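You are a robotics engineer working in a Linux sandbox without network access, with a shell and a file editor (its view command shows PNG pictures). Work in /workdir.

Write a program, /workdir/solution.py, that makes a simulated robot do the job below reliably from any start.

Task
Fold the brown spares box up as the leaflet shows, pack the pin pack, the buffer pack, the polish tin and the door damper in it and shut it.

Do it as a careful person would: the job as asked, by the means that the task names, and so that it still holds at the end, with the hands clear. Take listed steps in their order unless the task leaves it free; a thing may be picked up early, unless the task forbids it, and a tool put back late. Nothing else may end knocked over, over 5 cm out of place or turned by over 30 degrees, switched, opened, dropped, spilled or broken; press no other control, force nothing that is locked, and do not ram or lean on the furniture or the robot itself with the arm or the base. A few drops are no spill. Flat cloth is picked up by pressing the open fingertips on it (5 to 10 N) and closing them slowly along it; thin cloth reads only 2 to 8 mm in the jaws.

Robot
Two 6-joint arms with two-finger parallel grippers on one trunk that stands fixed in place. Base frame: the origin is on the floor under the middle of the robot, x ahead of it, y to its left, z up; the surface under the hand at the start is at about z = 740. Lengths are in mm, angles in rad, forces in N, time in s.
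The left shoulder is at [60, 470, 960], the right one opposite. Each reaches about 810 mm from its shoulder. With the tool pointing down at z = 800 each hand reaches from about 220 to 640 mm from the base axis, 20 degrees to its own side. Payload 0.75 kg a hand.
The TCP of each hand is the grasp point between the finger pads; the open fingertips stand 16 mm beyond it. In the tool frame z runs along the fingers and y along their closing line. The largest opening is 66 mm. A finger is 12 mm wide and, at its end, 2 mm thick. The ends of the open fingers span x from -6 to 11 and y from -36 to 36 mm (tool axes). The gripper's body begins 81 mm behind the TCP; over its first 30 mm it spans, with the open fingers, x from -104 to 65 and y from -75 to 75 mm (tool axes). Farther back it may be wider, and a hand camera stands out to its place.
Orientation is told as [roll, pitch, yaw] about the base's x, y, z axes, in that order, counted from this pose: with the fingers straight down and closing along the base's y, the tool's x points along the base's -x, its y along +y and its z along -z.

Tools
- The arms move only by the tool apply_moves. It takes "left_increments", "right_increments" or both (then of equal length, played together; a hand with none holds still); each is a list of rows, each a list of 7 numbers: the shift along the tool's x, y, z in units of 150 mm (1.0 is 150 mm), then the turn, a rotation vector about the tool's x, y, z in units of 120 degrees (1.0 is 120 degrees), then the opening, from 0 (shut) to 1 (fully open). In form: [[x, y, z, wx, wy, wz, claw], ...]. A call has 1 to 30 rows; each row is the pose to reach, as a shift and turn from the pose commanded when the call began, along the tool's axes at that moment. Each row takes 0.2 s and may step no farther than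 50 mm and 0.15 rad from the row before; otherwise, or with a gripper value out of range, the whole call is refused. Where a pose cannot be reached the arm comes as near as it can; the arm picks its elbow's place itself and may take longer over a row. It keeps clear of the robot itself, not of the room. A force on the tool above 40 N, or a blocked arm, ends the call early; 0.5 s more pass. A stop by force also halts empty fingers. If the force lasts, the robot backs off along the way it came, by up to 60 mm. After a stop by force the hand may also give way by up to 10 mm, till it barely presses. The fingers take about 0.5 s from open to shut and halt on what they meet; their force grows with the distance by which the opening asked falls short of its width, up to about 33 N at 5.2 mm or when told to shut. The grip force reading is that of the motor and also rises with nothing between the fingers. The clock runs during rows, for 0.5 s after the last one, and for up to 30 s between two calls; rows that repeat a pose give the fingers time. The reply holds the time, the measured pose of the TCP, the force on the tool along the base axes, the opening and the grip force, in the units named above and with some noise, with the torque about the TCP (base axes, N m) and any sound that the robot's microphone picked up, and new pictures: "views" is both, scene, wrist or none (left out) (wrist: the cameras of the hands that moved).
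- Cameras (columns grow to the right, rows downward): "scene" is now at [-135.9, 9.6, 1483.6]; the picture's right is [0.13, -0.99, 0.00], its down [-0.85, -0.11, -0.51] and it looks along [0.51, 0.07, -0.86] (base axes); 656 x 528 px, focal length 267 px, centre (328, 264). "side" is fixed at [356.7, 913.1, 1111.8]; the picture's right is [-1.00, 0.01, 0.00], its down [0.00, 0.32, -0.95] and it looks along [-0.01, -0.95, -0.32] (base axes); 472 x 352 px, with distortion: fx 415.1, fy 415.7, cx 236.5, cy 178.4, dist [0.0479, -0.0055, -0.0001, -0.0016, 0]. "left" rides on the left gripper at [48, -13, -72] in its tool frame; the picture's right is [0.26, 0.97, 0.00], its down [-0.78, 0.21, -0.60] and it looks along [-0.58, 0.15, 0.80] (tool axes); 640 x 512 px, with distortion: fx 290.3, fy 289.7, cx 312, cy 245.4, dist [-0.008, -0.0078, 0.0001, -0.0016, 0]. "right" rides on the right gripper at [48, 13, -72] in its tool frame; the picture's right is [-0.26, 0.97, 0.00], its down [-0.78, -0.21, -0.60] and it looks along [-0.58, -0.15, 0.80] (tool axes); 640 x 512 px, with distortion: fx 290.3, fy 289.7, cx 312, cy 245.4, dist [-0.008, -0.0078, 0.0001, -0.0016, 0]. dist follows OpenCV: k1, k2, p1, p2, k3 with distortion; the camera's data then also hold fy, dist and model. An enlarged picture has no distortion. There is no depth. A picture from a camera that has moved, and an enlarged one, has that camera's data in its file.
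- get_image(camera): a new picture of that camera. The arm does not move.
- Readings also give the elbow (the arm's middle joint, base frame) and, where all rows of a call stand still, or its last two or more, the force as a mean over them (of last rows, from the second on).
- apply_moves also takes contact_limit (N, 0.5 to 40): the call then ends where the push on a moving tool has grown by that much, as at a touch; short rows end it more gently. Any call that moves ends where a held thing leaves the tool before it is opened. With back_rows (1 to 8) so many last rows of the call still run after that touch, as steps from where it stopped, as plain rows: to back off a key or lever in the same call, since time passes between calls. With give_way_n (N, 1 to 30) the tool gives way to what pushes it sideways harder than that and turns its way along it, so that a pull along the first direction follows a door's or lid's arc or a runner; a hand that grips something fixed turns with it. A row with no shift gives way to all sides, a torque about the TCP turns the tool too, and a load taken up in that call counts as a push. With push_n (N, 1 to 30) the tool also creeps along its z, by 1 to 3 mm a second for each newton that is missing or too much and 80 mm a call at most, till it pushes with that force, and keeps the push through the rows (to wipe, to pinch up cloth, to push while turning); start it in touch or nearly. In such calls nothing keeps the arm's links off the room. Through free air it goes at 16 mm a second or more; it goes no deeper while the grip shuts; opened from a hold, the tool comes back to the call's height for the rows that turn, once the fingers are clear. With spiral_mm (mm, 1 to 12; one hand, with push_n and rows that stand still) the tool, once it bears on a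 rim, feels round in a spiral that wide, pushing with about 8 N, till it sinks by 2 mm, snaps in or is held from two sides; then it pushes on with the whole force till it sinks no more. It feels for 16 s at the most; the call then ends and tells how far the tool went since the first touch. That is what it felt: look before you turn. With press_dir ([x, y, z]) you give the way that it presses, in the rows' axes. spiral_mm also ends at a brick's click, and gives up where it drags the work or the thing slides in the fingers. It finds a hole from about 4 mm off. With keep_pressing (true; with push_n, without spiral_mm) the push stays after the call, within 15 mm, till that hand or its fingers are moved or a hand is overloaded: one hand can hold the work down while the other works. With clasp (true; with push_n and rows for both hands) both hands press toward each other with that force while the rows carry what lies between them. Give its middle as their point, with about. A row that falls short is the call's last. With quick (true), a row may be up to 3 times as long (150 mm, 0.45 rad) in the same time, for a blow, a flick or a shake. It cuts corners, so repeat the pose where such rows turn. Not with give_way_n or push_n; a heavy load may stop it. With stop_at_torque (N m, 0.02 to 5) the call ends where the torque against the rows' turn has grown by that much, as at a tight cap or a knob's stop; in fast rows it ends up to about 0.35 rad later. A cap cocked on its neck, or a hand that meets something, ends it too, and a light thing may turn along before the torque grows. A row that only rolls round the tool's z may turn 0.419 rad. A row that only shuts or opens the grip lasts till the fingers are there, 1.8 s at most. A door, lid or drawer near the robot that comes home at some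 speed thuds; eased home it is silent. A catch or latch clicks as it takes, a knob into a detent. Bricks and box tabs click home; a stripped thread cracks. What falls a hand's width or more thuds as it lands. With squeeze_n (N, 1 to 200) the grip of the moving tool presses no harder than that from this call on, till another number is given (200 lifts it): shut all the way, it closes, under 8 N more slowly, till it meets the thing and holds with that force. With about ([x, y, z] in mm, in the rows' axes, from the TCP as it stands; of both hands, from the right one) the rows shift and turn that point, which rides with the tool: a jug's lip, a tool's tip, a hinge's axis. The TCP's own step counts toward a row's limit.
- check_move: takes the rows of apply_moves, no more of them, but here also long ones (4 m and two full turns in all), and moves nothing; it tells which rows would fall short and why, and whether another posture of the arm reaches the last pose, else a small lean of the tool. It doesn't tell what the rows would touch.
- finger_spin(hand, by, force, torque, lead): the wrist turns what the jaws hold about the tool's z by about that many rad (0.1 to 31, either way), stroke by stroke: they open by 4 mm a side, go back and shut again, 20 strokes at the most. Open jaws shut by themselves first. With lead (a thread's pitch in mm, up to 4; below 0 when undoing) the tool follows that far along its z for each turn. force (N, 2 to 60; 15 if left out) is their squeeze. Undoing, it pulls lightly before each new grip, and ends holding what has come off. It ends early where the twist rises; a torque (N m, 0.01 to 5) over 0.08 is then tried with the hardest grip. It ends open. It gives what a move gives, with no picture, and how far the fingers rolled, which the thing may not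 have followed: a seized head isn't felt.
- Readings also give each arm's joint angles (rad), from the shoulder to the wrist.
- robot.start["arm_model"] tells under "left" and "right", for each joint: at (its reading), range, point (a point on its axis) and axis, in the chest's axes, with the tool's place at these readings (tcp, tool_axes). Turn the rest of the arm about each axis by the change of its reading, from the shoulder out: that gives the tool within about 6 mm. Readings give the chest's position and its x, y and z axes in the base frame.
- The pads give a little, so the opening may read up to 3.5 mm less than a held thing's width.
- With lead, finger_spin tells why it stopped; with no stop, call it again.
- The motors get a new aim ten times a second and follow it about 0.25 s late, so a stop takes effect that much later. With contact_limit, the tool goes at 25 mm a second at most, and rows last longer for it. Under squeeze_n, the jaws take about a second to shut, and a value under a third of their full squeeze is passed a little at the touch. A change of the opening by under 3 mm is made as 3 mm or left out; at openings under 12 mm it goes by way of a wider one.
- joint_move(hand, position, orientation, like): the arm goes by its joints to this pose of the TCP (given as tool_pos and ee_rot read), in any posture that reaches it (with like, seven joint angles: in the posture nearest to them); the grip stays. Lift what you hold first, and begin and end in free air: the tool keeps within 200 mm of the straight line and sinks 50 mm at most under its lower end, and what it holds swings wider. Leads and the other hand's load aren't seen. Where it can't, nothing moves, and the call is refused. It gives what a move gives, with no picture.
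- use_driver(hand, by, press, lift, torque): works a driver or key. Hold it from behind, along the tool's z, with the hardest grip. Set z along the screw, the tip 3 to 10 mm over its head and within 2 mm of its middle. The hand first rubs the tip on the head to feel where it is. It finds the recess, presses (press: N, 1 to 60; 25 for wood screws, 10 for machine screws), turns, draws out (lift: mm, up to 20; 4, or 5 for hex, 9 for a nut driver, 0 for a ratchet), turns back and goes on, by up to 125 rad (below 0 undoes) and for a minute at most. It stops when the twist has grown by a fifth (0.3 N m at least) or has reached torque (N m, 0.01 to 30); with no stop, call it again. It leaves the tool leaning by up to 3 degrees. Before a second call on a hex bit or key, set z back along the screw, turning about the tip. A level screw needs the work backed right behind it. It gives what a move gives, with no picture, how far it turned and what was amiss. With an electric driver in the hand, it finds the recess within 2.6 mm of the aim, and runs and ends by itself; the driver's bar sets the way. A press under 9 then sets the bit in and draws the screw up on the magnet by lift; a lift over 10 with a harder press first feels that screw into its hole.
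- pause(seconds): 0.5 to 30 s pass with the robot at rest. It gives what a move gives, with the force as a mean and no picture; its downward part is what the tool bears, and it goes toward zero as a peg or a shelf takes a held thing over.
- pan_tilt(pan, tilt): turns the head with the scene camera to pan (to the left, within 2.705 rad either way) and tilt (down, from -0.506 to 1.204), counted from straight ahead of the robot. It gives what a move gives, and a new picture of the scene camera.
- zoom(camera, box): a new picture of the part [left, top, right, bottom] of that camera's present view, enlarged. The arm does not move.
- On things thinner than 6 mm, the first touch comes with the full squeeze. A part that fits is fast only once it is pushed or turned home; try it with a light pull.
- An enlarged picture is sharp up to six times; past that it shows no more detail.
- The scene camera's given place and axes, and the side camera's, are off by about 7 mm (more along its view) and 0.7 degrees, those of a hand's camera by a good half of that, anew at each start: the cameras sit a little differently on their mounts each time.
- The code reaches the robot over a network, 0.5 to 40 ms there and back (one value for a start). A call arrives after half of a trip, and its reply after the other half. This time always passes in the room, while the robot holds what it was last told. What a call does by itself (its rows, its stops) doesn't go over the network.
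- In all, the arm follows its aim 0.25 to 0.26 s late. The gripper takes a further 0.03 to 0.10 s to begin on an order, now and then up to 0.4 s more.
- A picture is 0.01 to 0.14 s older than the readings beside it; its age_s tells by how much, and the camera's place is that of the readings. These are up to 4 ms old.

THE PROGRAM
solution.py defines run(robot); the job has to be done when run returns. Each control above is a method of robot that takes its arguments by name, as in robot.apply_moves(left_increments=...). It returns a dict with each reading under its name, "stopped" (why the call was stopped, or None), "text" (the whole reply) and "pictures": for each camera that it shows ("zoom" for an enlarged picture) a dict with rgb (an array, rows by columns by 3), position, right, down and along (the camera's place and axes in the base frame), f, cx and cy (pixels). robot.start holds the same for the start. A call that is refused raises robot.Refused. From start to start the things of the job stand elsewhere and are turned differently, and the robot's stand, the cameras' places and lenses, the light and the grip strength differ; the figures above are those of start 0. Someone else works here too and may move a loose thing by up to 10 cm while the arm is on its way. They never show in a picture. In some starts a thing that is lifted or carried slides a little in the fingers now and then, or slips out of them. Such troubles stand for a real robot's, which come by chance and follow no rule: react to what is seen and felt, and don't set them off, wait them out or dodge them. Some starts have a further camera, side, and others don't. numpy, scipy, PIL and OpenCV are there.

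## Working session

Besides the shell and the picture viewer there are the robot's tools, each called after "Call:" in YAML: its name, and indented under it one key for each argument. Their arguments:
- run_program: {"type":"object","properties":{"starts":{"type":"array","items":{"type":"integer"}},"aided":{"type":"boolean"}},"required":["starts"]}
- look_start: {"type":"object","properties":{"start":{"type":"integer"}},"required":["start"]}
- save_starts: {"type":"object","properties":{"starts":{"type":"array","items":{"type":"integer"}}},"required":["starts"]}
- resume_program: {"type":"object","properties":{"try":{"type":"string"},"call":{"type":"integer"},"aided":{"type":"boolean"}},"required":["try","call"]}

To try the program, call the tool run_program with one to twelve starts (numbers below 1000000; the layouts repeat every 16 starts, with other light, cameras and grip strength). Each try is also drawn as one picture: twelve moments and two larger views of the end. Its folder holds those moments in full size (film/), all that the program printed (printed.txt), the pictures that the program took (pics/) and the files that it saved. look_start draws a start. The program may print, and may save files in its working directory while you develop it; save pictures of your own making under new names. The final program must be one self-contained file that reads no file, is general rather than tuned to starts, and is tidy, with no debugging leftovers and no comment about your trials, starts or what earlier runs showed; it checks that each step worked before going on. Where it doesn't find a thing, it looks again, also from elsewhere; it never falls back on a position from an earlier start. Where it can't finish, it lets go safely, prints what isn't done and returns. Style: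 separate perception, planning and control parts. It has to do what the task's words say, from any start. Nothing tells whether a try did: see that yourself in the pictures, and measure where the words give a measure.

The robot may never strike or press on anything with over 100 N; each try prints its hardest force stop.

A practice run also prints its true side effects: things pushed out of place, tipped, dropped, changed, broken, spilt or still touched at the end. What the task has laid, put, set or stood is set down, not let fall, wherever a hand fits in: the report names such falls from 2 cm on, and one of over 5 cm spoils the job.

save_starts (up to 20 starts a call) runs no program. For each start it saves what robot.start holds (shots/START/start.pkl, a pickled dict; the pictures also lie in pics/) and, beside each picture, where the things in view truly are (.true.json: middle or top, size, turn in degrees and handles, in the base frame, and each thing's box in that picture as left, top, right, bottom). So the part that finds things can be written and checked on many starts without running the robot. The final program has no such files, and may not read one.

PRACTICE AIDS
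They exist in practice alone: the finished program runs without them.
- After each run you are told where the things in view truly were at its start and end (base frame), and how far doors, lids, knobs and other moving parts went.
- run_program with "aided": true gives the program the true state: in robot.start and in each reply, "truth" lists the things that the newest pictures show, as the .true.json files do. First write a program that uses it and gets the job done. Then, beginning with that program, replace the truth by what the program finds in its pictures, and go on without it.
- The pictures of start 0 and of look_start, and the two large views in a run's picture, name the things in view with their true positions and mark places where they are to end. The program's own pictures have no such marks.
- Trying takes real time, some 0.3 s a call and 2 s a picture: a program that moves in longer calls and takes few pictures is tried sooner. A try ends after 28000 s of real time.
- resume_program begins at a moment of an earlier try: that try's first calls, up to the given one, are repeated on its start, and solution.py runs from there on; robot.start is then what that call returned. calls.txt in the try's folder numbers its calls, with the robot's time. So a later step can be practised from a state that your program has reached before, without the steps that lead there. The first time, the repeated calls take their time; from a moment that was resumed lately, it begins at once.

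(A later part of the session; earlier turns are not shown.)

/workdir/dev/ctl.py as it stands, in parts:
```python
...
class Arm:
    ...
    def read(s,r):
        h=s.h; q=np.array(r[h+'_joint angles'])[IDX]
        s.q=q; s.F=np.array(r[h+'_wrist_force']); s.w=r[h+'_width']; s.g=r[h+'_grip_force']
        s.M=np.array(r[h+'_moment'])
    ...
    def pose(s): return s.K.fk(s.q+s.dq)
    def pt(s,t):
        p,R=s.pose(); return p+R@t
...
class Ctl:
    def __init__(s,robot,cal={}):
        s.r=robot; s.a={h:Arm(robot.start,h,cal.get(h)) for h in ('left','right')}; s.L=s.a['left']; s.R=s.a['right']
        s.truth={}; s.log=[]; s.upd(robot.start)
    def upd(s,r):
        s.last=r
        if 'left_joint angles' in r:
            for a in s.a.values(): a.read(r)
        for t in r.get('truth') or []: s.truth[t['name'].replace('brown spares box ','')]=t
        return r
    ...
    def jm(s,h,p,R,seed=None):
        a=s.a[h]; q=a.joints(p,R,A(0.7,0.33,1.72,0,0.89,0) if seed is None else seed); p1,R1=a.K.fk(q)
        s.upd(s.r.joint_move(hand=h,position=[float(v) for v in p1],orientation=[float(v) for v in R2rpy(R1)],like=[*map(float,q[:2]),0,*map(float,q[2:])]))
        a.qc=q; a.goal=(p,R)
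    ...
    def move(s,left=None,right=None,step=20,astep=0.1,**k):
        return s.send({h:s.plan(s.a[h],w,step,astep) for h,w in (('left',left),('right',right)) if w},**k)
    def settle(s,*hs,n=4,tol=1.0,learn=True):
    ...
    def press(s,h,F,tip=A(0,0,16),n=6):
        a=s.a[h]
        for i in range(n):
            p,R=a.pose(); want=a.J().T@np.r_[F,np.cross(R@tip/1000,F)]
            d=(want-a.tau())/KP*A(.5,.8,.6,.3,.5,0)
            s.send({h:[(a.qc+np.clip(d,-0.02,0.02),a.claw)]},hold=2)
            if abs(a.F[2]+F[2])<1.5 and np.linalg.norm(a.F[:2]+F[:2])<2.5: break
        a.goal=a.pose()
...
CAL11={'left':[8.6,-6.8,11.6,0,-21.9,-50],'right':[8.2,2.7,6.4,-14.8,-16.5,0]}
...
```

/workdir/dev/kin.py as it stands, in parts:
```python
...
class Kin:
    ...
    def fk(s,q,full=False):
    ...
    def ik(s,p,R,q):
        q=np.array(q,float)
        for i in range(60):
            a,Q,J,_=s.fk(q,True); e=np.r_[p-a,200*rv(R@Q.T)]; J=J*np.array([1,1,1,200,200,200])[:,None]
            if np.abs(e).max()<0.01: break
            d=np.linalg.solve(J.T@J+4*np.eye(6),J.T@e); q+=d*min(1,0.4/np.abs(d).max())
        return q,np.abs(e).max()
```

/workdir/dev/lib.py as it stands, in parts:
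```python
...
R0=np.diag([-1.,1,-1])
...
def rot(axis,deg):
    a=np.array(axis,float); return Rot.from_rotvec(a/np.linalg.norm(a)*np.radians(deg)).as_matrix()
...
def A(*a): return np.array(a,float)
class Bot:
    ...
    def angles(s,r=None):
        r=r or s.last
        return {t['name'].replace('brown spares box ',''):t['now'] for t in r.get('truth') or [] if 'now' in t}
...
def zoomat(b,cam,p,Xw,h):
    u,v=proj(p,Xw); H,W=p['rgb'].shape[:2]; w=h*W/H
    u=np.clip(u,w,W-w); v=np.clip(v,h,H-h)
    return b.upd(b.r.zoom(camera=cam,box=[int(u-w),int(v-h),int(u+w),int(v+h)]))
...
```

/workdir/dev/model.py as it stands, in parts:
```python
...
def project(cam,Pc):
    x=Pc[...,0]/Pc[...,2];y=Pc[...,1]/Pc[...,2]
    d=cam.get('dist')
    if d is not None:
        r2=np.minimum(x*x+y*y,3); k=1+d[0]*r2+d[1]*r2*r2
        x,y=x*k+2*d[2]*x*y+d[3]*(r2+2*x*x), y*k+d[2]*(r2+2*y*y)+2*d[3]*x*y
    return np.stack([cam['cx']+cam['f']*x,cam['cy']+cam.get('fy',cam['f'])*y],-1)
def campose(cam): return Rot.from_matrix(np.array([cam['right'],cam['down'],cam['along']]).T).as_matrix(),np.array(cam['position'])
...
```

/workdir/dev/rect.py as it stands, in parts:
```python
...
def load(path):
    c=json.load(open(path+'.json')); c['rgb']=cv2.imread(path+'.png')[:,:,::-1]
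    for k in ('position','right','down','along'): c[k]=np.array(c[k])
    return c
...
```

```bash
cd /workdir
cat > dev/an5.py <<'EOF'
import sys; sys.path.insert(0,'/workdir/dev')
from ctl import *
np.set_printoptions(precision=2)
st=pickle.load(open('/workdir/shots/11/start.pkl','rb'))
log=pickle.load(open(sys.argv[1]+'/log.pkl','rb'))
for h in ('left','right'):
    K=Kin(st,h); E=[];T=[]
    for hh,q0,q,qc,F,M in log:
        if hh!=h: continue
        J=K.fk(q,True)[2]*A(1e-3,1e-3,1e-3,1,1,1)[:,None]
        E.append(qc-q); T.append(-J.T@np.r_[F,M])
    E=np.array(E);T=np.array(T); print(h,len(E))
    for j in range(6):
        p=np.polyfit(E[:,j],T[:,j],1); print(j,p,'res',np.std(T[:,j]-np.polyval(p,E[:,j])),'range e',1000*E[:,j].min(),1000*E[:,j].max(),'tau',T[:,j].min(),T[:,j].max())
    if h=='right':
        for e,t in list(zip(E,T))[:40:2]: print(np.round(1000*e),t)
EOF
python3 dev/an5.py runs/016_start11; tail -5 runs/016_start11/calls.txt
```

```text
left 12
0 [134.51  -0.01] res 0.300087844522394 range e -5.103290764048252 4.446267682010285 tau -0.9637855456007698 1.074031700606234
1 [163.46   6.22] res 2.9461794480879098 range e -59.87063981819895 69.75314204926141 tau -1.6567859707925208 19.960086322758546
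2 [335.92   2.7 ] res 1.3942171534534336 range e -14.15212391919962 25.69439308048571 tau -1.3308267018075237 12.43207053459558
3 [7.95 0.3 ] res 0.3053460595495993 range e -12.144487391673287 10.07059646955727 tau -0.06361513532339871 0.743993161405689
4 [127.94   0.27] res 0.3720936003432388 range e -11.477078317890467 24.651645955863334 tau -0.8647374436587959 4.216578274172166
5 [-0.26 -0.01] res 0.029974731109419745 range e -10.647691433333772 15.209904943263574 tau -0.047573358161333984 0.027786530752011776
right 34
0 [123.54   0.24] res 0.34960617147734185 range e -5.99911880096371 24.96340917703288 tau -0.4859906264873347 3.4211413966226845
1 [23.68  1.96] res 1.855755026616967 range e -52.779386587339275 4.264087314479248 tau -0.815175980133306 6.624038082486819
2 [189.9    1.57] res 1.4657522754174237 range e -22.743471690039208 15.06374306637892 tau -1.9650256802830148 7.488513611897386
3 [60.83 -0.01] res 0.1869219088311682 range e -1.5306565260995582 19.871590967237353 tau -0.1366539761939225 1.1686506167037964
4 [90.99  0.71] res 1.2111903356137779 range e -18.779007972668403 20.630589571150935 tau -1.2820006601859169 3.7324303716091567
5 [4.35 0.01] res 0.024332228662639586 range e -9.704750519917926 8.806875820142057 tau -0.04813804302699455 0.09332086765979905
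[ -2.  -8.  15.   1. -19.  -3.] [ 0.09  1.05  0.53  0.05 -0.11  0.01]
[ -2. -51.  -1.   5.  -8.  -1.] [ 0.01 -0.82 -0.41  0.02  0.09 -0.01]
[ 4. -6.  6.  3. -7. -3.] [-0.19  0.66  0.2  -0.05 -0.1   0.03]
[ 2.  3.  2.  1. -0. -3.] [0.36 6.52 3.68 0.12 0.35 0.03]
[-0. -9. -2. -2.  0. -3.] [-0.13  3.6   2.14  0.01  0.28  0.04]
[11. -6.  8.  9.  9. -1.] [1.7  5.49 4.36 0.63 1.5  0.02]
[16. -1. 13. 12.  9. -1.] [2.44 6.62 7.49 0.78 3.24 0.05]
[ 18. -42.  14.  16.   7.   0.] [ 2.43  1.1   5.04  0.7   3.3  -0.04]
[ 23. -37.  12.  18.  20.   6.] [3.32 1.8  5.19 1.17 3.28 0.04]
[ 23. -33.  12.  20.  18.  -2.] [ 3.38  2.83  5.31  1.16  3.01 -0.  ]
[ -1. -44.   7.   2.   5.  -1.] [0.24 0.01 1.5  0.09 1.16 0.03]
[ -1.   1. -18.   2.   5.  -4.] [-0.49 -0.26 -1.51 -0.14 -0.99  0.01]
[-6. -3. -7. -1. -2. -8.] [ 0.09 -0.19 -1.59  0.04 -1.08 -0.04]
[ -3.  -0. -23.  -1.  13.  -7.] [-0.25 -0.39 -1.97 -0.04 -1.28 -0.  ]
[ 13. -40.  11.   6.  -0.   7.] [1.56 1.22 3.54 0.55 1.96 0.04]
[-3.  1. -5.  6. -3. -1.] [-0.25  0.77  0.19 -0.11 -0.25 -0.03]
[ -6.   2. -17.   0.   4. -10.] [-0.08 -0.35 -1.57 -0.02 -1.   -0.01]
61 79.4 s apply_moves
62 80.3 s apply_moves
63 80.3 s zoom
64 110.8 s pause
65 110.8 s zoom
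```

```bash
cd /workdir; python3 - <<'EOF'
s=open('dev/ctl.py').read()
s=s.replace("s.r=robot; s.a={h:Arm(robot.start,h,cal.get(h))","st=dict(robot.start)\n        if 'arm_model' not in st: st['arm_model']=pickle.load(open('/workdir/shots/11/start.pkl','rb'))['arm_model']\n        s.r=robot; s.a={h:Arm(st,h,cal.get(h))")
open('dev/ctl.py','w').write(s)
EOF
cat > solution.py <<'EOF'
import sys; sys.path.insert(0,'/workdir/dev')
from ctl import *
def run(robot):
    print(list(robot.start))
    b=Ctl(robot,CAL11)
    c,B=A(360,4.5,740),rot(Z,177.2)
    W=lambda u,v,z: c+B@A(u,v,z)
    U,V=B[:,0],B[:,1]
    sc=b.upd(robot.get_image(camera='scene'))['pictures']['scene']
    RR=rot(Z,0)@R0
    H=92.3; L=42.7; v0=215; tip=A(2,0,16)
    pr=lambda d,z: W(-H-d,v0,z)-RR@tip
    b.jm('right',pr(30,100),RR)
    a=b.R
    def ang(tag=''):
        zoomat(b,'scene',sc,W(-100,v0,30),25); g=b.angles(); p=B.T@(a.pt(tip)-c)
        print(tag,'t',b.last['time'],g.get('left lid wing'),g.get('lid'),'d,z',A(-p[0]-H,p[2]),a.F)
    def fold(d,F,T):
        b.move(right=[(pr(35,70),None,0),(pr(35,30),),(pr(0,30),),(pr(-20,22),),(pr(d,10),),(pr(d,5),)],step=10)
        if F: b.press('right',-Z*F,tip=tip,n=3)
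        ang(f'F{F} T{T}')
        if T: b.upd(robot.pause(seconds=T))
        a.goal=(a.pose()[0],RR); b.move(right=[(pr(d,70),),(pr(35,70),)]); ang('   released')
    fold(-28,0,0); fold(-28,8,0); fold(-28,8,5); fold(-28,8,10); fold(-28,8,30); fold(-15,25,0); fold(-28,8,30)
    for d in (4,14,30):
        b.move(right=[(pr(-45,70),),(pr(-45,30),),(pr(d,30),)],step=10); ang('back'); b.move(right=[(pr(-45,30),),(pr(-45,70),)]); ang('   released')
    b.upd(robot.pause(seconds=30)); ang('later')
EOF
```

```text
(no output)
```

Call:
resume_program:
  try: "016_start11"
  call: 64
  aided: true

```text
start 11: the program crashed; ended at 117 s after 4 calls; force stops 0; side effects: spares box lid is still touched; spares box left dust is still touched; picture: runs/017_start11/film.png
truly, at the start (base frame, mm): brown spares box middle [359.0, 10.0, 741.0], turned 178.0 degrees; pin pack middle [294.0, 256.0, 750.0], turned 78.0 degrees; brown spares box inside top [359.0, 9.0, 743.0], turned 178.0 degrees; buffer pack middle [474.0, 258.0, 749.0], turned 151.0 degrees; polish tin middle [575.0, 207.0, 749.0], turned -77.0 degrees; door damper middle [378.0, 284.0, 748.0], turned -62.0 degrees; brown spares box back wall middle [356.0, -97.0, 741.0], turned to -0.0 degrees (shut 90.0, open 0.0); brown spares box right side middle [237.0, 14.0, 741.0], turned to 0.0 degrees (shut 90.0, open 0.0); brown spares box front wall middle [362.0, 118.0, 741.0], turned to -0.0 degrees (shut 90.0, open 0.0); brown spares box left side middle [481.0, 7.0, 741.0], turned to 0.0 degrees (shut 90.0, open 0.0); brown spares box right back ear middle [234.0, -93.0, 741.0], turned to 0.0 degrees (shut 90.0, open 0.0); brown spares box wall top middle [363.0, 146.0, 741.0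], turned to -0.0 degrees (shut 90.0, open 0.0); brown spares box left back ear middle [478.0, -100.0, 741.0], turned to 0.0 degrees (shut 90.0, open 0.0); brown spares box right front ear middle [240.0, 121.0, 741.0], turned to -0.0 degrees (shut 90.0, open 0.0); brown spares box left front ear middle [484.0, 114.0, 741.0], turned to -0.0 degrees (shut 90.0, open 0.0); brown spares box inner wall middle [363.0, 175.0, 741.0], turned to -0.0 degrees (shut 90.0, open 0.0)
truly, at the end (base frame, mm): brown spares box middle [360.0, 5.0, 742.0], turned 177.0 degrees; pin pack middle [294.0, 256.0, 750.0], turned 78.0 degrees; brown spares box inside top [360.0, 4.0, 743.0], turned 177.0 degrees; buffer pack middle [474.0, 258.0, 749.0], turned 151.0 degrees; polish tin middle [575.0, 207.0, 749.0], turned -77.0 degrees; door damper middle [378.0, 284.0, 748.0], turned -62.0 degrees; brown spares box left lid wing middle [423.0, -210.0, 745.0], turned to 169.1 degrees (shut 90.0, open 0.0); brown spares box lid middle [351.0, -204.0, 741.0], turned to 0.0 degrees (shut 90.0, open 0.0); brown spares box right lid wing middle [239.0, -202.0, 742.0], turned to 0.2 degrees (shut 90.0, open 0.0); brown spares box back wall middle [355.0, -102.0, 741.0], turned to -0.0 degrees (shut 90.0, open 0.0); brown spares box right back ear middle [233.0, -96.0, 742.0], turned to 0.0 degrees (shut 90.0, open 0.0); brown spares box lid flap middle [346.0, -301.0, 741.0], turned to 0.0 degrees (shut 90.0, open 0.0); brown spares box left back ear middle [477.0, -107.0, 742.0], turned to -0.0 degrees (shut 90.0, open 0.0); brown spares box right side middle [238.0, 11.0, 742.0], turned to 0.0 degrees (shut 90.0, open 0.0); brown spares box left side middle [482.0, 0.0, 742.0], turned to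 -0.0 degrees (shut 90.0, open 0.0); brown spares box front wall middle [365.0, 112.0, 742.0], turned to 0.0 degrees (shut 90.0, open 0.0)
truly, parts that move: brown spares box back wall turns from 90 (shut) to 0 (open) degrees: -0 at the start, -0 to -0 on the way, -0 at the end; brown spares box right side turns from 90 (shut) to 0 (open) degrees: 0 at the start, 0 to 0 on the way, 0 at the end; brown spares box front wall turns from 90 (shut) to 0 (open) degrees: -0 at the start, -0 to -0 on the way, 0 at the end; brown spares box left side turns from 90 (shut) to 0 (open) degrees: 0 at the start, 0 to 0 on the way, -0 at the end; brown spares box right back ear turns from 90 (shut) to 0 (open) degrees: 0 at the start, 0 to 0 on the way, 0 at the end; brown spares box wall top turns from 90 (shut) to 0 (open) degrees: -0 at the start, -0 to -0 on the way, -0 at the end; brown spares box left back ear turns from 90 (shut) to 0 (open) degrees: 0 at the start, 0 to 0 on the way, -0 at the end; brown spares box right front ear turns from 90 (shut) to 0 (open) degrees: -0 at the start, -0 to -0 on the way, -0 at the end
['stopped', 'text', 'time', 'left_tool_pos', 'left_ee_rot', 'left_wrist_force', 'left_mean force', 'left_moment', 'left_width', 'left_grip_force', 'left_joint angles', 'left_elbow', 'right_tool_pos', 'right_ee_rot', 'right_wrist_force', 'right_mean force', 'right_moment', 'right_width', 'right_grip_force', 'right_joint angles', 'right_elbow', 'chest position', 'chest axes', 'head pan, tilt', 'truth', 'pictures', 'arm_model']
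Traceback (most recent call last):
  File "solution.py", line 24, in run
    fold(-28,0,0); fold(-28,8,0); fold(-28,8,5); fold(-28,8,10); fold(-28,8,30); fold(-15,25,0); fold(-28,8,30)
    ~~~~^^^^^^^^^
  File "solution.py", line 21, in fold
    ang(f'F{F} T{T}')
    ~~~^^^^^^^^^^^^^^
  File "solution.py", line 17, in ang
    print(tag,'t',b.last['time'],g.get('left lid wing'),g.get('lid'),'d,z',A(-p[0]-H,p[2]),a.F)
                  ~~~~~~^^^^^^^^
KeyError: 'time'
```

```bash
cd /workdir; sed -i "s/'t',b.last\['time'\],//; /print(list(robot.start))/d" solution.py
```

```text
(no output)
```

Call:
resume_program:
  try: "016_start11"
  call: 64
  aided: true

```text
start 11: the program ran to its end; ended at 296 s after 60 calls; force stops 0; side effects: spares box lid is still touched; picture: runs/018_start11/film.png
truly, at the start (base frame, mm): brown spares box middle [359.0, 10.0, 741.0], turned 178.0 degrees; pin pack middle [294.0, 256.0, 750.0], turned 78.0 degrees; brown spares box inside top [359.0, 9.0, 743.0], turned 178.0 degrees; buffer pack middle [474.0, 258.0, 749.0], turned 151.0 degrees; polish tin middle [575.0, 207.0, 749.0], turned -77.0 degrees; door damper middle [378.0, 284.0, 748.0], turned -62.0 degrees; brown spares box back wall middle [356.0, -97.0, 741.0], turned to -0.0 degrees (shut 90.0, open 0.0); brown spares box right side middle [237.0, 14.0, 741.0], turned to 0.0 degrees (shut 90.0, open 0.0); brown spares box front wall middle [362.0, 118.0, 741.0], turned to -0.0 degrees (shut 90.0, open 0.0); brown spares box left side middle [481.0, 7.0, 741.0], turned to 0.0 degrees (shut 90.0, open 0.0); brown spares box right back ear middle [234.0, -93.0, 741.0], turned to 0.0 degrees (shut 90.0, open 0.0); brown spares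 box wall top middle [363.0, 146.0, 741.0], turned to -0.0 degrees (shut 90.0, open 0.0); brown spares box left back ear middle [478.0, -100.0, 741.0], turned to 0.0 degrees (shut 90.0, open 0.0); brown spares box right front ear middle [240.0, 121.0, 741.0], turned to -0.0 degrees (shut 90.0, open 0.0); brown spares box left front ear middle [484.0, 114.0, 741.0], turned to -0.0 degrees (shut 90.0, open 0.0); brown spares box inner wall middle [363.0, 175.0, 741.0], turned to -0.0 degrees (shut 90.0, open 0.0)
truly, at the end (base frame, mm): brown spares box middle [360.0, 5.0, 742.0], turned 177.0 degrees; pin pack middle [294.0, 256.0, 750.0], turned 78.0 degrees; brown spares box inside top [360.0, 4.0, 743.0], turned 177.0 degrees; buffer pack middle [474.0, 258.0, 749.0], turned 151.0 degrees; polish tin middle [575.0, 207.0, 749.0], turned -77.0 degrees; door damper middle [378.0, 284.0, 748.0], turned -62.0 degrees; brown spares box lid middle [350.0, -204.0, 741.0], turned to 0.0 degrees (shut 90.0, open 0.0); brown spares box right lid wing middle [239.0, -202.0, 742.0], turned to 0.2 degrees (shut 90.0, open 0.0); brown spares box left lid wing middle [441.0, -211.0, 761.0], turned to 92.9 degrees (shut 90.0, open 0.0); brown spares box back wall middle [355.0, -102.0, 741.0], turned to -0.0 degrees (shut 90.0, open 0.0); brown spares box right back ear middle [233.0, -96.0, 742.0], turned to -0.0 degrees (shut 90.0, open 0.0); brown spares box lid flap middle [346.0, -301.0, 742.0], turned to 0.1 degrees (shut 90.0, open 0.0); brown spares box left back ear middle [477.0, -107.0, 742.0], turned to -0.0 degrees (shut 90.0, open 0.0); brown spares box right side middle [238.0, 11.0, 742.0], turned to 0.0 degrees (shut 90.0, open 0.0); brown spares box left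 side middle [482.0, 0.0, 742.0], turned to 0.0 degrees (shut 90.0, open 0.0); brown spares box front wall middle [365.0, 112.0, 742.0], turned to 0.0 degrees (shut 90.0, open 0.0)
truly, parts that move: brown spares box back wall turns from 90 (shut) to 0 (open) degrees: -0 at the start, -0 to -0 on the way, -0 at the end; brown spares box right side turns from 90 (shut) to 0 (open) degrees: 0 at the start, 0 to 0 on the way, 0 at the end; brown spares box front wall turns from 90 (shut) to 0 (open) degrees: -0 at the start, -0 to -0 on the way, 0 at the end; brown spares box left side turns from 90 (shut) to 0 (open) degrees: 0 at the start, 0 to 0 on the way, 0 at the end; brown spares box right back ear turns from 90 (shut) to 0 (open) degrees: 0 at the start, 0 to 0 on the way, -0 at the end; brown spares box wall top turns from 90 (shut) to 0 (open) degrees: -0 at the start, -0 to -0 on the way, -0 at the end; brown spares box left back ear turns from 90 (shut) to 0 (open) degrees: 0 at the start, 0 to 0 on the way, -0 at the end; brown spares box right front ear turns from 90 (shut) to 0 (open) degrees: -0 at the start, -0 to -0 on the way, -0 at the end
F0 T0 169.2 0.0 d,z [-25.5   6.9] [ 0.8 -1.2  5.2]
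   released 86.5 0.0 d,z [33.6 68.8] [-4.8 -2.6  0.5]
F8 T0 172.0 0.0 d,z [-25.9   4.7] [-1.3 -1.4  9. ]
   released 97.1 0.0 d,z [34.5 69.1] [-4.8 -3.3  0.5]
F8 T5 172.0 0.0 d,z [-26.3   5.1] [1.3 0.2 9.1]
   released 103.0 0.0 d,z [33.7 70.2] [-4.7 -2.8  0.6]
F8 T10 172.0 0.0 d,z [-26.6   5.3] [ 0.  -1.   9.1]
   released 103.6 0.0 d,z [33.1 69.7] [-4.9 -3.1  0.4]
F8 T30 172.0 0.0 d,z [-26.6   5.1] [-0.2 -0.3  7.9]
   released 103.6 0.0 d,z [33.4 69.2] [-5.4 -2.3  0. ]
F25 T0 172.0 0.0 d,z [-15.9   3.9] [-2.6 -1.3 22.7]
   released 103.6 0.0 d,z [34.1 70.3] [-5.1 -1.5  0. ]
F8 T30 172.0 0.0 d,z [-26.6   5.6] [ 2.1 -0.5 14.8]
   released 103.6 0.0 d,z [32.1 67.9] [-4.  -3.2 -0.2]
back 74.5 0.0 d,z [ 1.4 28.6] [-4.2 -2.6  0.7]
   released 83.9 0.0 d,z [-44.5  68.7] [ 0.1  0.3 -3.2]
back 59.2 0.0 d,z [12.4 29.5] [-6.3 -2.1  1.7]
   released 83.9 0.0 d,z [-43.1  68.7] [ 1.7  0.4 -2.6]
back 42.6 0.0 d,z [29.6 29.1] [-4.1 -1.7  1.4]
   released 93.1 0.0 d,z [-44.7  66.4] [-0.4  0.1 -2.4]
later 92.9 0.0 d,z [-42.1  74.5] [ 1.2  0.2 -1.8]
```

```bash
cd /workdir
cat > dev/rect2.py <<'EOF'
import sys; sys.path.insert(0,'/workdir/dev')
import numpy as np, cv2, pickle
from model import project, campose
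out=[]
for s in range(16):
    st=pickle.load(open(f'/workdir/shots/{s}/start.pkl','rb')); cam=st['pictures']['scene']; R,p=campose(cam)
    xs=np.arange(850,100,-2.5); ys=np.arange(620,-720,-2.5)
    P=np.stack(np.broadcast_arrays(xs[:,None],ys[None,:],740.),-1)
    q=project(cam,(P-p)@R).astype(np.float32)-0.5
    im=cv2.remap(np.ascontiguousarray(cam['rgb']),q[...,0],q[...,1],cv2.INTER_LINEAR)
    for x in range(200,900,100): r=int((850-x)/2.5); cv2.line(im,(0,r),(8 if x!=600 else 536,r),(255,255,0),1)
    for y in range(-600,700,100): c=int((620-y)/2.5); cv2.line(im,(c,285),(c,300),(255,255,0) if y else (255,0,0),1)
    cv2.line(im,(int(220/2.5),0),(int(220/2.5),300),(0,255,0),1)
    cv2.putText(im,str(s),(5,20),0,0.7,(255,0,0),2); out.append(im)
cv2.imwrite('/tmp/m.png',np.vstack([np.hstack(out[i:i+3]+[out[0]*0]*(3-len(out[i:i+3]))) for i in range(0,16,3)])[...,::-1])
EOF
python3 dev/rect2.py
```

```text
(no output)
```

View /tmp/m.png

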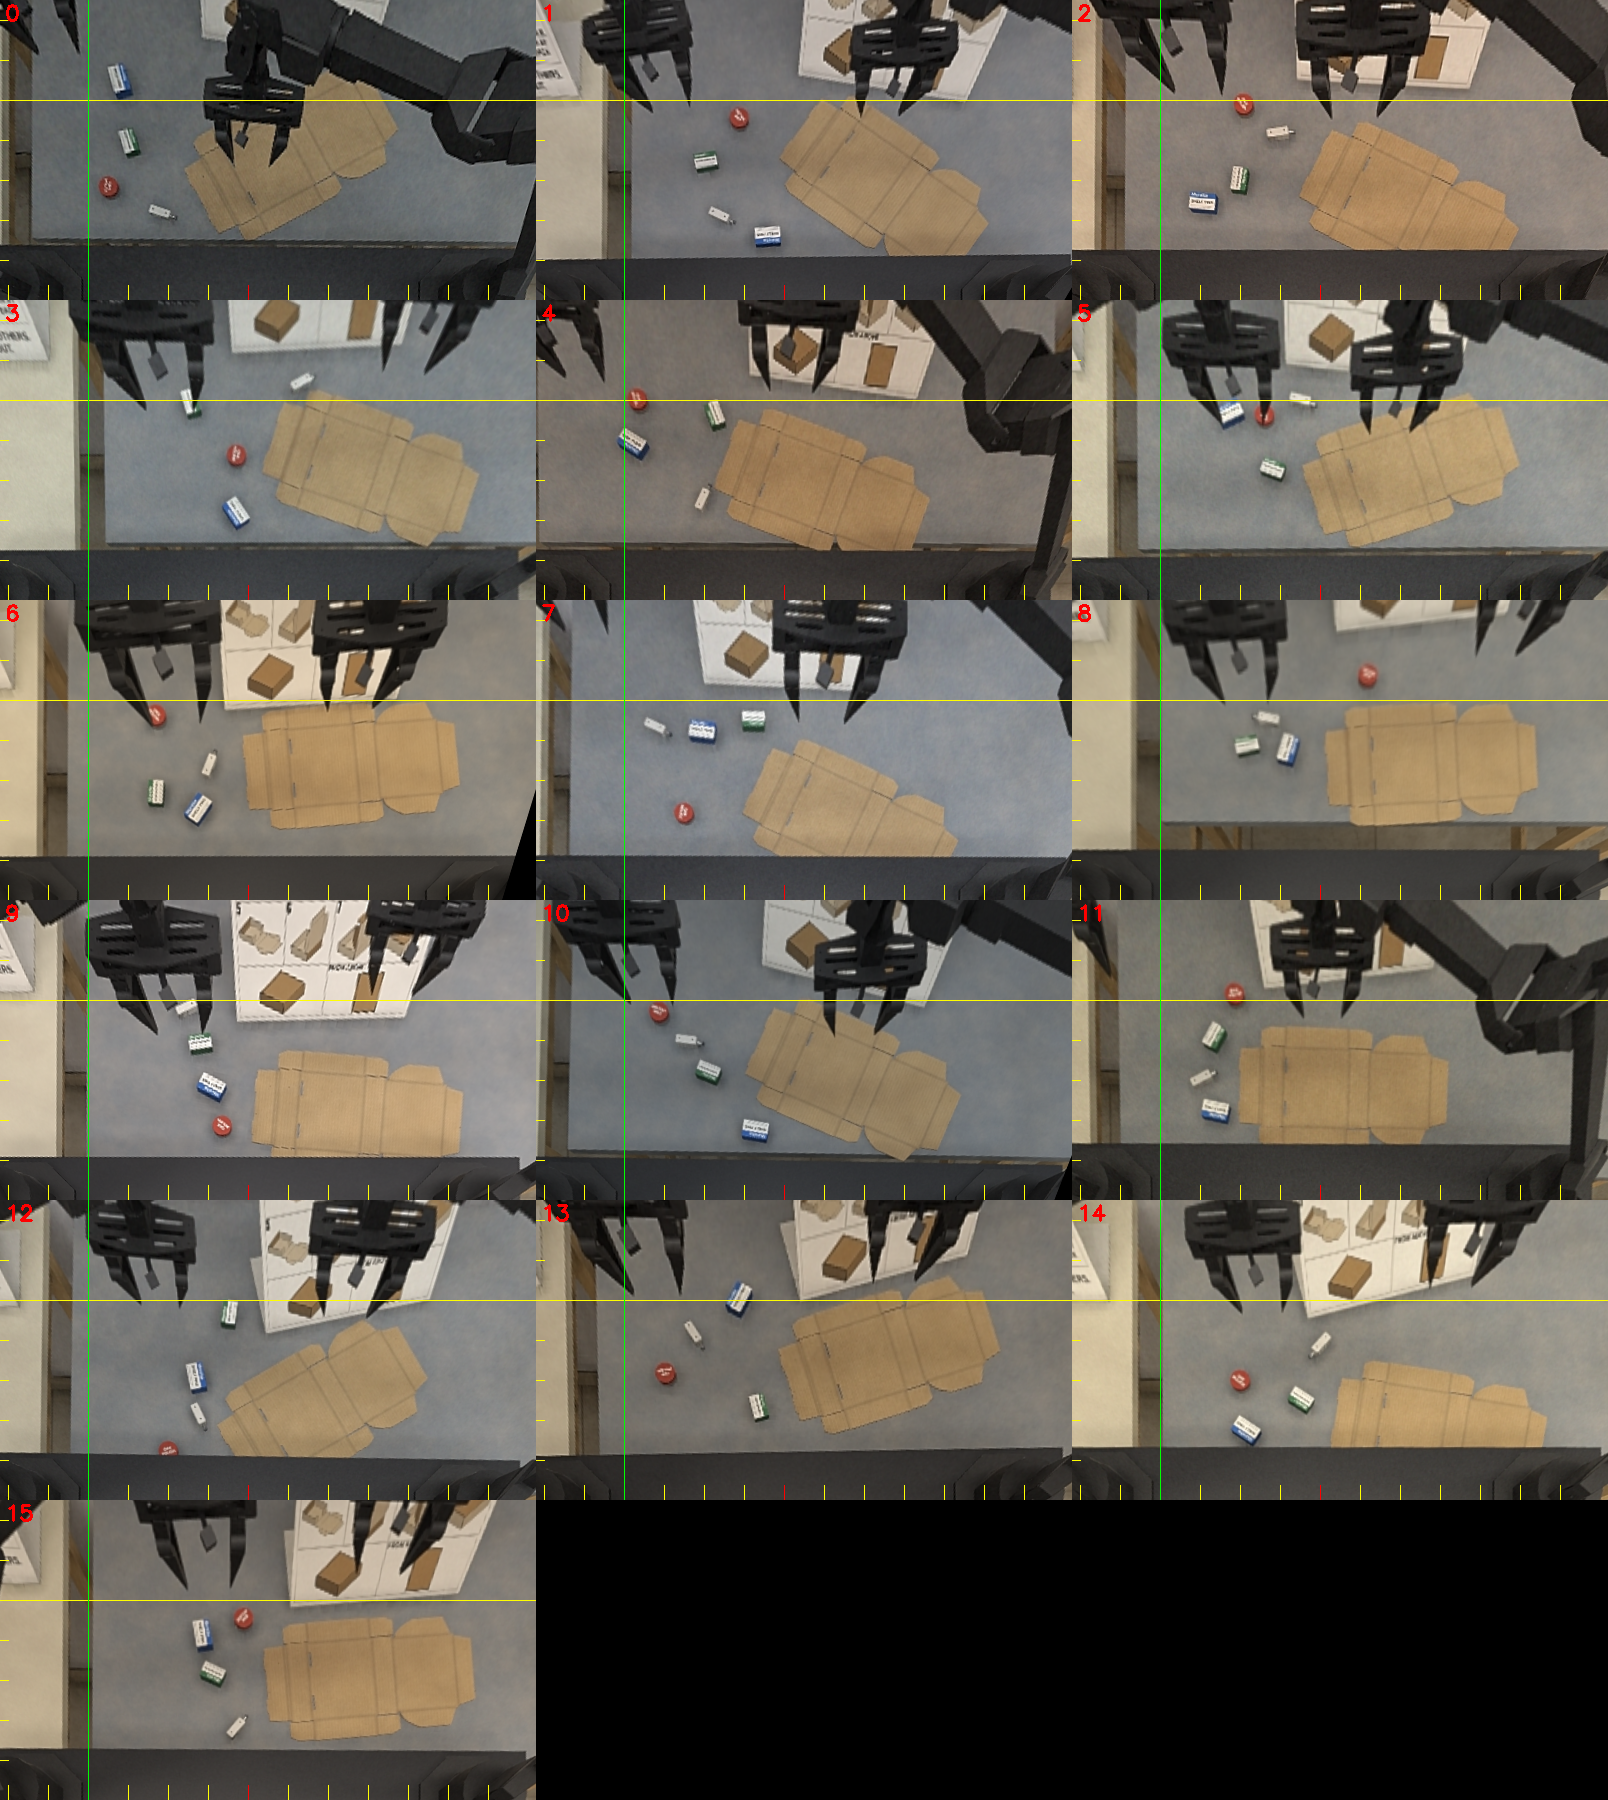

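```bash
cd /workdir
cat >> dev/ctl.py <<'EOF'
def frame(z,y):
    z=np.array(z,float); z/=np.linalg.norm(z); y=np.array(y,float); y=y-(y@z)*z; y/=np.linalg.norm(y)
    return np.array([np.cross(y,z),y,z]).T
def tilted(d,deg):
    d=np.array(d,float); d[2]=0; d/=np.linalg.norm(d); t=np.radians(deg); return d*np.sin(t)-Z*np.cos(t)
EOF
cat > solution.py <<'EOF'
import sys; sys.path.insert(0,'/workdir/dev')
from ctl import *
def run(robot):
    b=Ctl(robot,CAL11); a=b.R
    tip=A(2,0,16)
    b.jm('left',A(350,400,950),R0)
    for yd in (X,-X):
      for lean in (6,-10):
        R=frame(tilted(X,lean),yd); b.jm('right',A(330,-60,860),R)
        rows=[[*map(float,R.T@(A(x,-60,756)-A(330,-60,860))/150),0,0,0,1] for x in (330,300,280,270,260,250,240,230,220)]
        print(yd,lean,robot.check_move(right_increments=rows)['text'][:400])
    R=frame(-Z,X); p=A(359,-20,743)-R@tip
    b.jm('right',p+Z*100,R); b.move(right=[(p+Z*12,None,0)]); b.settle('right'); b.move(right=[(p+Z*1,)],step=4)
    def sh(t):
        r=b.upd(robot.get_image(camera='scene')); print(t,a.pt(tip),a.F,np.round(1000*(a.qc-a.q)),b.truth['brown spares box']['centre'],b.truth['brown spares box']['yaw'])
    sh('down')
    d=R.T@A(-14,-70,0)/150
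    rows=[[0,0,0,0,0,0,0]]*5+[[*map(float,d*i/10),0,0,0,0] for i in range(1,11)]+[[*map(float,d),0,0,0,0]]*3
    r=b.upd(robot.apply_moves(right_increments=rows,push_n=10)); print(r['text'][:300],'...',r['text'][-200:]); sh('drag')
    b.upd(robot.pause(seconds=2)); sh('pause')
    b.upd(robot.apply_moves(right_increments=[[0,0,0,0,0,0,0]]*3)); sh('zero')
    for k in range(4):
        b.upd(robot.apply_moves(right_increments=[[0,0,-10/150,0,0,0,0]]*2)); sh('up10')
    b.jm('right',A(350,-150,900),R); sh('end')
EOF
```

```text
(no output)
```

Call:
run_program:
  starts: [11]
  aided: true

```text
start 11: the program ran to its end; ended at 29 s after 33 calls; force stops 0; side effects: none; picture: runs/019_start11/film.png
truly, at the start (base frame, mm): brown spares box middle [359.0, 10.0, 741.0], turned 178.0 degrees; pin pack middle [294.0, 256.0, 750.0], turned 78.0 degrees; brown spares box inside top [359.0, 9.0, 743.0], turned 178.0 degrees; buffer pack middle [474.0, 258.0, 749.0], turned 151.0 degrees; polish tin middle [575.0, 207.0, 749.0], turned -77.0 degrees; door damper middle [378.0, 284.0, 748.0], turned -62.0 degrees; brown spares box back wall middle [356.0, -97.0, 741.0], turned to -0.0 degrees (shut 90.0, open 0.0); brown spares box right side middle [237.0, 14.0, 741.0], turned to 0.0 degrees (shut 90.0, open 0.0); brown spares box front wall middle [362.0, 118.0, 741.0], turned to -0.0 degrees (shut 90.0, open 0.0); brown spares box left side middle [481.0, 7.0, 741.0], turned to 0.0 degrees (shut 90.0, open 0.0); brown spares box right back ear middle [234.0, -93.0, 741.0], turned to 0.0 degrees (shut 90.0, open 0.0); brown spares box wall top middle [363.0, 146.0, 741.0], turned to -0.0 degrees (shut 90.0, open 0.0); brown spares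 box left back ear middle [478.0, -100.0, 741.0], turned to 0.0 degrees (shut 90.0, open 0.0); brown spares box right front ear middle [240.0, 121.0, 741.0], turned to -0.0 degrees (shut 90.0, open 0.0); brown spares box left front ear middle [484.0, 114.0, 741.0], turned to -0.0 degrees (shut 90.0, open 0.0); brown spares box inner wall middle [363.0, 175.0, 741.0], turned to -0.0 degrees (shut 90.0, open 0.0)
truly, at the end (base frame, mm): brown spares box middle [340.0, -59.0, 741.0], turned 179.0 degrees; pin pack middle [294.0, 256.0, 750.0], turned 78.0 degrees; brown spares box inside top [340.0, -61.0, 743.0], turned 179.0 degrees; buffer pack middle [474.0, 258.0, 749.0], turned 151.0 degrees; polish tin middle [575.0, 207.0, 749.0], turned -77.0 degrees; door damper middle [378.0, 284.0, 748.0], turned -62.0 degrees; brown spares box back wall middle [338.0, -166.0, 742.0], turned to 0.0 degrees (shut 90.0, open 0.0); brown spares box left back ear middle [460.0, -168.0, 742.0], turned to 0.0 degrees (shut 90.0, open 0.0); brown spares box lid middle [337.0, -268.0, 742.0], turned to -0.0 degrees (shut 90.0, open 0.0); brown spares box right back ear middle [216.0, -164.0, 742.0], turned to 0.0 degrees (shut 90.0, open 0.0); brown spares box left side middle [462.0, -61.0, 742.0], turned to 0.0 degrees (shut 90.0, open 0.0); brown spares box left lid wing middle [448.0, -273.0, 742.0], turned to 0.0 degrees (shut 90.0, open 0.0); brown spares box right side middle [218.0, -57.0, 742.0], turned to 0.0 degrees (shut 90.0, open 0.0); brown spares box right lid wing middle [225.0, -270.0, 742.0], turned to 0.0 degrees (shut 90.0, open 0.0); brown spares box front wall middle [342.0, 48.0, 742.0], turned to 0.0 degrees (shut 90.0, open 0.0); brown spares box lid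 flap middle [335.0, -366.0, 741.0], turned to 0.0 degrees (shut 90.0, open 0.0)
truly, parts that move: brown spares box back wall turns from 90 (shut) to 0 (open) degrees: -0 at the start, -0 to -0 on the way, 0 at the end; brown spares box right side turns from 90 (shut) to 0 (open) degrees: 0 at the start, 0 to 0 on the way, 0 at the end; brown spares box front wall turns from 90 (shut) to 0 (open) degrees: -0 at the start, -0 to -0 on the way, 0 at the end; brown spares box left side turns from 90 (shut) to 0 (open) degrees: 0 at the start, 0 to 0 on the way, 0 at the end; brown spares box right back ear turns from 90 (shut) to 0 (open) degrees: 0 at the start, 0 to 0 on the way, 0 at the end; brown spares box wall top turns from 90 (shut) to 0 (open) degrees: -0 at the start, -0 to -0 on the way, -0 at the end; brown spares box left back ear turns from 90 (shut) to 0 (open) degrees: 0 at the start, 0 to 0 on the way, 0 at the end; brown spares box right front ear turns from 90 (shut) to 0 (open) degrees: -0 at the start, -0 to -0 on the way, 0 at the end
[1. 0. 0.] 6 right hand would fall short: row 6, 7, 8, 9 (row 6: the arm would meet the robot's body; short by 12.0 mm and 0.0 rad; no clear posture reaches the last pose from here; it does with the tool turned by [0.0, 0.524, 0.0] rad about the base axes)
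[1. 0. 0.] -10 right hand would fall short: row 9 (row 9: the arm would meet the robot's body; short by 10.0 mm and 0.0 rad; no clear posture reaches the last pose from here; it does with the tool turned by [0.0, 0.262, 0.0] rad about the base axes)
[-1. -0. -0.] 6 right hand would fall short: row 6, 7, 8, 9 (row 6: the arm would meet the robot's body; short by 12.0 mm and 0.0 rad; no clear posture reaches the last pose from here; it does with the tool turned by [0.0, 0.524, 0.0] rad about the base axes)
[-1. -0. -0.] -10 right hand would fall short: row 9 (row 9: the arm would meet the robot's body; short by 10.0 mm and 0.0 rad; no clear posture reaches the last pose from here; it does with the tool turned by [0.0, 0.262, 0.0] rad about the base axes)
down [359.7 -17.3 743.6] [ 1.2 -0.1  1.7] [  1. -12.  17.   1. -13.  -1.] [359.0, 10.0, 741.0] 178.0
time: 20.8
left_tool_pos: [347.4, 402.7, 948.9]
left_ee_rot: [0.007, 0.024, 0.058]
left_wrist_force: [-0.1, 0.5, 0.5]
left_mean force: [-0.45, 0.16, 0.64]
left_moment: [0.03, 0.03, 0.03]
left_width: 66.0
left_grip_force: 0.1
left_joint angles: [0.229, -0.117, 0.0, 2.086, 0.002, 1.199, 0.284]
left_el ... ints allow a turn about the tool's z of: [0.524, -5.411]
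chest position: [0.1, 0.0, 960.0]
chest axes: [[1.0, 0.0, 0.0001], [0.0, 1.0, -0.0002], [-0.0001, 0.0002, 1.0]]
head pan, tilt: [-0.056, 1.044]
drag [343.2 -76.7 740.8] [ 3.2  8.7 12.1] [  43.  176. -377.   -6.  219.   51.] [343.0, -48.0, 741.0] 179.0
pause [342.9 -77.  741.2] [ 2.9  8.3 11.7] [  43.  178. -379.   -6.  219.   51.] [343.0, -48.0, 741.0] 179.0
zero [343.7 -77.5 741.2] [ 1.9  8.4 12.4] [  45.  178. -379.   -6.  219.   55.] [343.0, -48.0, 741.0] 179.0
up10 [343.  -82.5 741.2] [2.5 6.1 6.2] [  50.  180. -383.   -6.  204.   60.] [342.0, -53.0, 741.0] 179.0
up10 [340.6 -88.  741.4] [2.5 4.9 0.6] [  52.  183. -388.   -4.  183.   60.] [340.0, -58.0, 741.0] 179.0
up10 [338.7 -92.7 745.3] [ 2.6  3.1 -2.6] [  54.  192. -390.   -2.  155.   60.] [340.0, -59.0, 741.0] 179.0
up10 [338.1 -94.3 754.3] [ 1.3  2.2 -3.2] [  55.  211. -390.   -2.  129.   60.] [340.0, -59.0, 741.0] 179.0
end [ 348.  -148.1  865.9] [ 3.7  4.1 -1.3] [ -3. -44.   3.  -1.   6.   1.] [340.0, -59.0, 741.0] 179.0
```

```bash
cd /workdir; head -c 1700 $(ls -d runs/* | sort -V | tail -1)/printed.txt
```

```text
[1. 0. 0.] 6 right hand would fall short: row 6, 7, 8, 9 (row 6: the arm would meet the robot's body; short by 12.0 mm and 0.0 rad; no clear posture reaches the last pose from here; it does with the tool turned by [0.0, 0.524, 0.0] rad about the base axes)
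[1. 0. 0.] -10 right hand would fall short: row 9 (row 9: the arm would meet the robot's body; short by 10.0 mm and 0.0 rad; no clear posture reaches the last pose from here; it does with the tool turned by [0.0, 0.262, 0.0] rad about the base axes)
[-1. -0. -0.] 6 right hand would fall short: row 6, 7, 8, 9 (row 6: the arm would meet the robot's body; short by 12.0 mm and 0.0 rad; no clear posture reaches the last pose from here; it does with the tool turned by [0.0, 0.524, 0.0] rad about the base axes)
[-1. -0. -0.] -10 right hand would fall short: row 9 (row 9: the arm would meet the robot's body; short by 10.0 mm and 0.0 rad; no clear posture reaches the last pose from here; it does with the tool turned by [0.0, 0.262, 0.0] rad about the base axes)
down [359.7 -17.3 743.6] [ 1.2 -0.1  1.7] [  1. -12.  17.   1. -13.  -1.] [359.0, 10.0, 741.0] 178.0
time: 20.8
left_tool_pos: [347.4, 402.7, 948.9]
left_ee_rot: [0.007, 0.024, 0.058]
left_wrist_force: [-0.1, 0.5, 0.5]
left_mean force: [-0.45, 0.16, 0.64]
left_moment: [0.03, 0.03, 0.03]
left_width: 66.0
left_grip_force: 0.1
left_joint angles: [0.229, -0.117, 0.0, 2.086, 0.002, 1.199, 0.284]
left_el ... ints allow a turn about the tool's z of: [0.524, -5.411]
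chest position: [0.1, 0.0, 960.0]
chest axes: [[1.0, 0.0, 0.0001], [0.0, 1.0, -0.0002], [-0.0001, 0.0002, 1.0]]
head pan, tilt: [-0.056, 1.044]
drag [343.2 -76.7 740.8] [ 3.2  8.7 12.1] [  43.  176. -377.   -6.  219. 
```

```bash
cd /workdir
cat > dev/ops.py <<'EOF'
from ctl import *
SH={'left':A(60,470,960),'right':A(60,-470,960)}
TIP=A(2,0,16)
def dirv(n,th): t=np.radians(th); return n*np.cos(t)+Z*np.sin(t)
def reach(h,tip,R,off=TIP): return np.linalg.norm(tip-R@off-R@Z*200-SH[h])
class P(Ctl):
    def look(s,at=None,h=110):
        if not hasattr(s,'sc'): s.sc=s.upd(s.r.get_image(camera='scene'))['pictures']['scene']
        if at is None: at=s.c if hasattr(s,'c') else A(*s.truth['brown spares box']['centre'])
        zoomat(s,'scene',s.sc,at,h); b=s.truth['brown spares box']
        s.c=A(*b['centre'][:2],740); s.B=rot(Z,b['yaw']); s.U,s.V=s.B[:,0],s.B[:,1]; return s.angles()
    def W(s,u,v,z=0): return s.c+s.B@A(u,v,z)
    def loc(s,p): return s.B.T@(p-s.c)
    def seed(s,h,p,R):
        a=s.a[h]; sg=1 if h=='left' else -1; d=p-SH[h]; az=np.arctan2(d[1],d[0]); best=None
        q0=A(a.K.q0[0],0.33,1.72,0,0.89,0)
        for j5 in (0,2,-2):
            for j0 in (0.7,):
                q,e=a.K.ik(p,R,A(j0,0.33,1.72,0,0.89,j5)); q[5]=(q[5]+np.pi)%(2*np.pi)-np.pi
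                cost=e+abs(q[3])+10*(q[2]<0)
                if best is None or cost<best[0]: best=(cost,q)
        return best[1]
    def go(s,h,p,R): s.jm(h,p,R,s.seed(h,p,R))
    def holdpose(s,h,pt,tmin=25,d=None):
        d=pt-SH[h] if d is None else d
        for t in range(tmin,48):
            z=tilted(d,t); R=frame(z,np.cross(Z,d))
            if reach(h,pt,R)<580: break
        return R
    def hold(s,h,pt,F=25,**k):
        R=s.holdpose(h,pt,**k); p=pt-R@TIP
        s.go(h,p+Z*110,R); s.move(**{h:[(p+Z*14,None,0)]}); s.settle(h,tol=2); s.move(**{h:[(p+Z*1,)]},step=4); s.press(h,-Z*F)
    def up(s,h,d=110):
        a=s.a[h]; p,R=a.pose(); a.goal=(p,R); s.move(**{h:[(p+Z*d,)]})
    def crease(s,h,name,Hh,n,L,ysign,lat=0,final=True,dbg=True):
        a=s.a[h]; t=np.cross(Z,n); t=t*np.sign(t@(Hh-SH[h])); Hh=Hh+Z*1.3
        y=n*np.sign(n@ysign); so=np.sign(y@n)
        tip=lambda w: A(2,so*w/2,16)
        ori=lambda lean,lat: frame(-Z-n*np.tan(np.radians(lean))+t*np.tan(np.radians(lat)),y)
        while reach(h,Hh+n*(L+6),ori(6,lat),tip(66))>588: lat+=1
        R=ori(6,lat); print('lat',lat)
        at=lambda d,z,w=66,R=R: (Hh+n*d+Z*(z-1.3)-R@tip(w),R,w)
        arc=lambda r,th,w,R=R: (Hh+r*dirv(n,th)-R@tip(w),R,w)
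        def ang(tag):
            if not dbg: return
            g=s.look(Hh,30).get(name); p=a.pt(tip(a.w))-Hh
            print(tag,g,'d,z,t',A(p@n,p[2]+1.3,p@t),a.F,s.c[:2],s.truth['brown spares box']['yaw']); return g
        s.go(h,at(L+5,110)[0],R); s.move(**{h:[at(L+5,12)]}); s.settle(h); s.move(**{h:[at(L+5,0)]},step=4)
        s.press(h,-Z*5,tip=tip(66),n=3); ang('down'); z0=a.pt(tip(66))[2]-740
        s.press(h,-n*10-Z*5,tip=tip(66),n=5); ang('in'); L1=(a.pt(tip(66))-Hh)@n
        a.goal=at(L1-5,z0)[:2]
        for th,o in ((0,10),(5,16),(10,18),(20,22),(32,22)):
            x=np.radians(th); s.move(**{h:[at((L1-o)*np.cos(x)-3*np.sin(x),z0+L*np.sin(x)-o*np.sin(x)*.4)]},step=5); g=ang(th)
            if dbg and th>8 and g<2: return
        s.move(**{h:[at(L-8,30),at(L+8,18),at(L+14,10,40)]},step=6); ang('off')
        s.move(**{h:[at(L+10,5,40)]},step=6); s.settle(h,tol=2,n=2)
        s.move(**{h:[at(L-5,5,40),arc(L-10,15,40),arc(L-13,40,40),arc(L-14,70,40),arc(L-13,100,40)]},step=7); ang('100')
        s.move(**{h:[arc(L-13,130,40),arc(L-13,155,40),arc(L-13,168,40)]},step=7); s.press(h,-Z*8,tip=tip(40),n=2); ang('flat')
        s.upd(s.r.pause(seconds=6))
        a.goal=(a.pose()[0],R)
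        s.move(**{h:[arc(L-13,150,40),arc(L-13,120,40),arc(L-13,90,40)]},step=6); ang('back')
        if final:
            s.move(**{h:[(Hh+Z*(L-10)-R@TIP,R,40)]},step=6); s.settle(h); s.move(**{h:[(None,None,7)]},hold=2); s.move(**{h:[(None,None,30)]},hold=1)
        s.up(h); ang('end')
EOF
cat > solution.py <<'EOF'
import sys; sys.path.insert(0,'/workdir/dev')
from ops import *
def run(robot):
    b=P(robot,CAL11); b.look()
    b.go('right',A(400,-300,900),frame(-Z,X))
    b.hold('left',b.W(75,-15,2))
    b.crease('right','left side',b.W(-96.5,15),-b.U,51,X)
    b.up('left')
EOF
```

```text
(no output)
```

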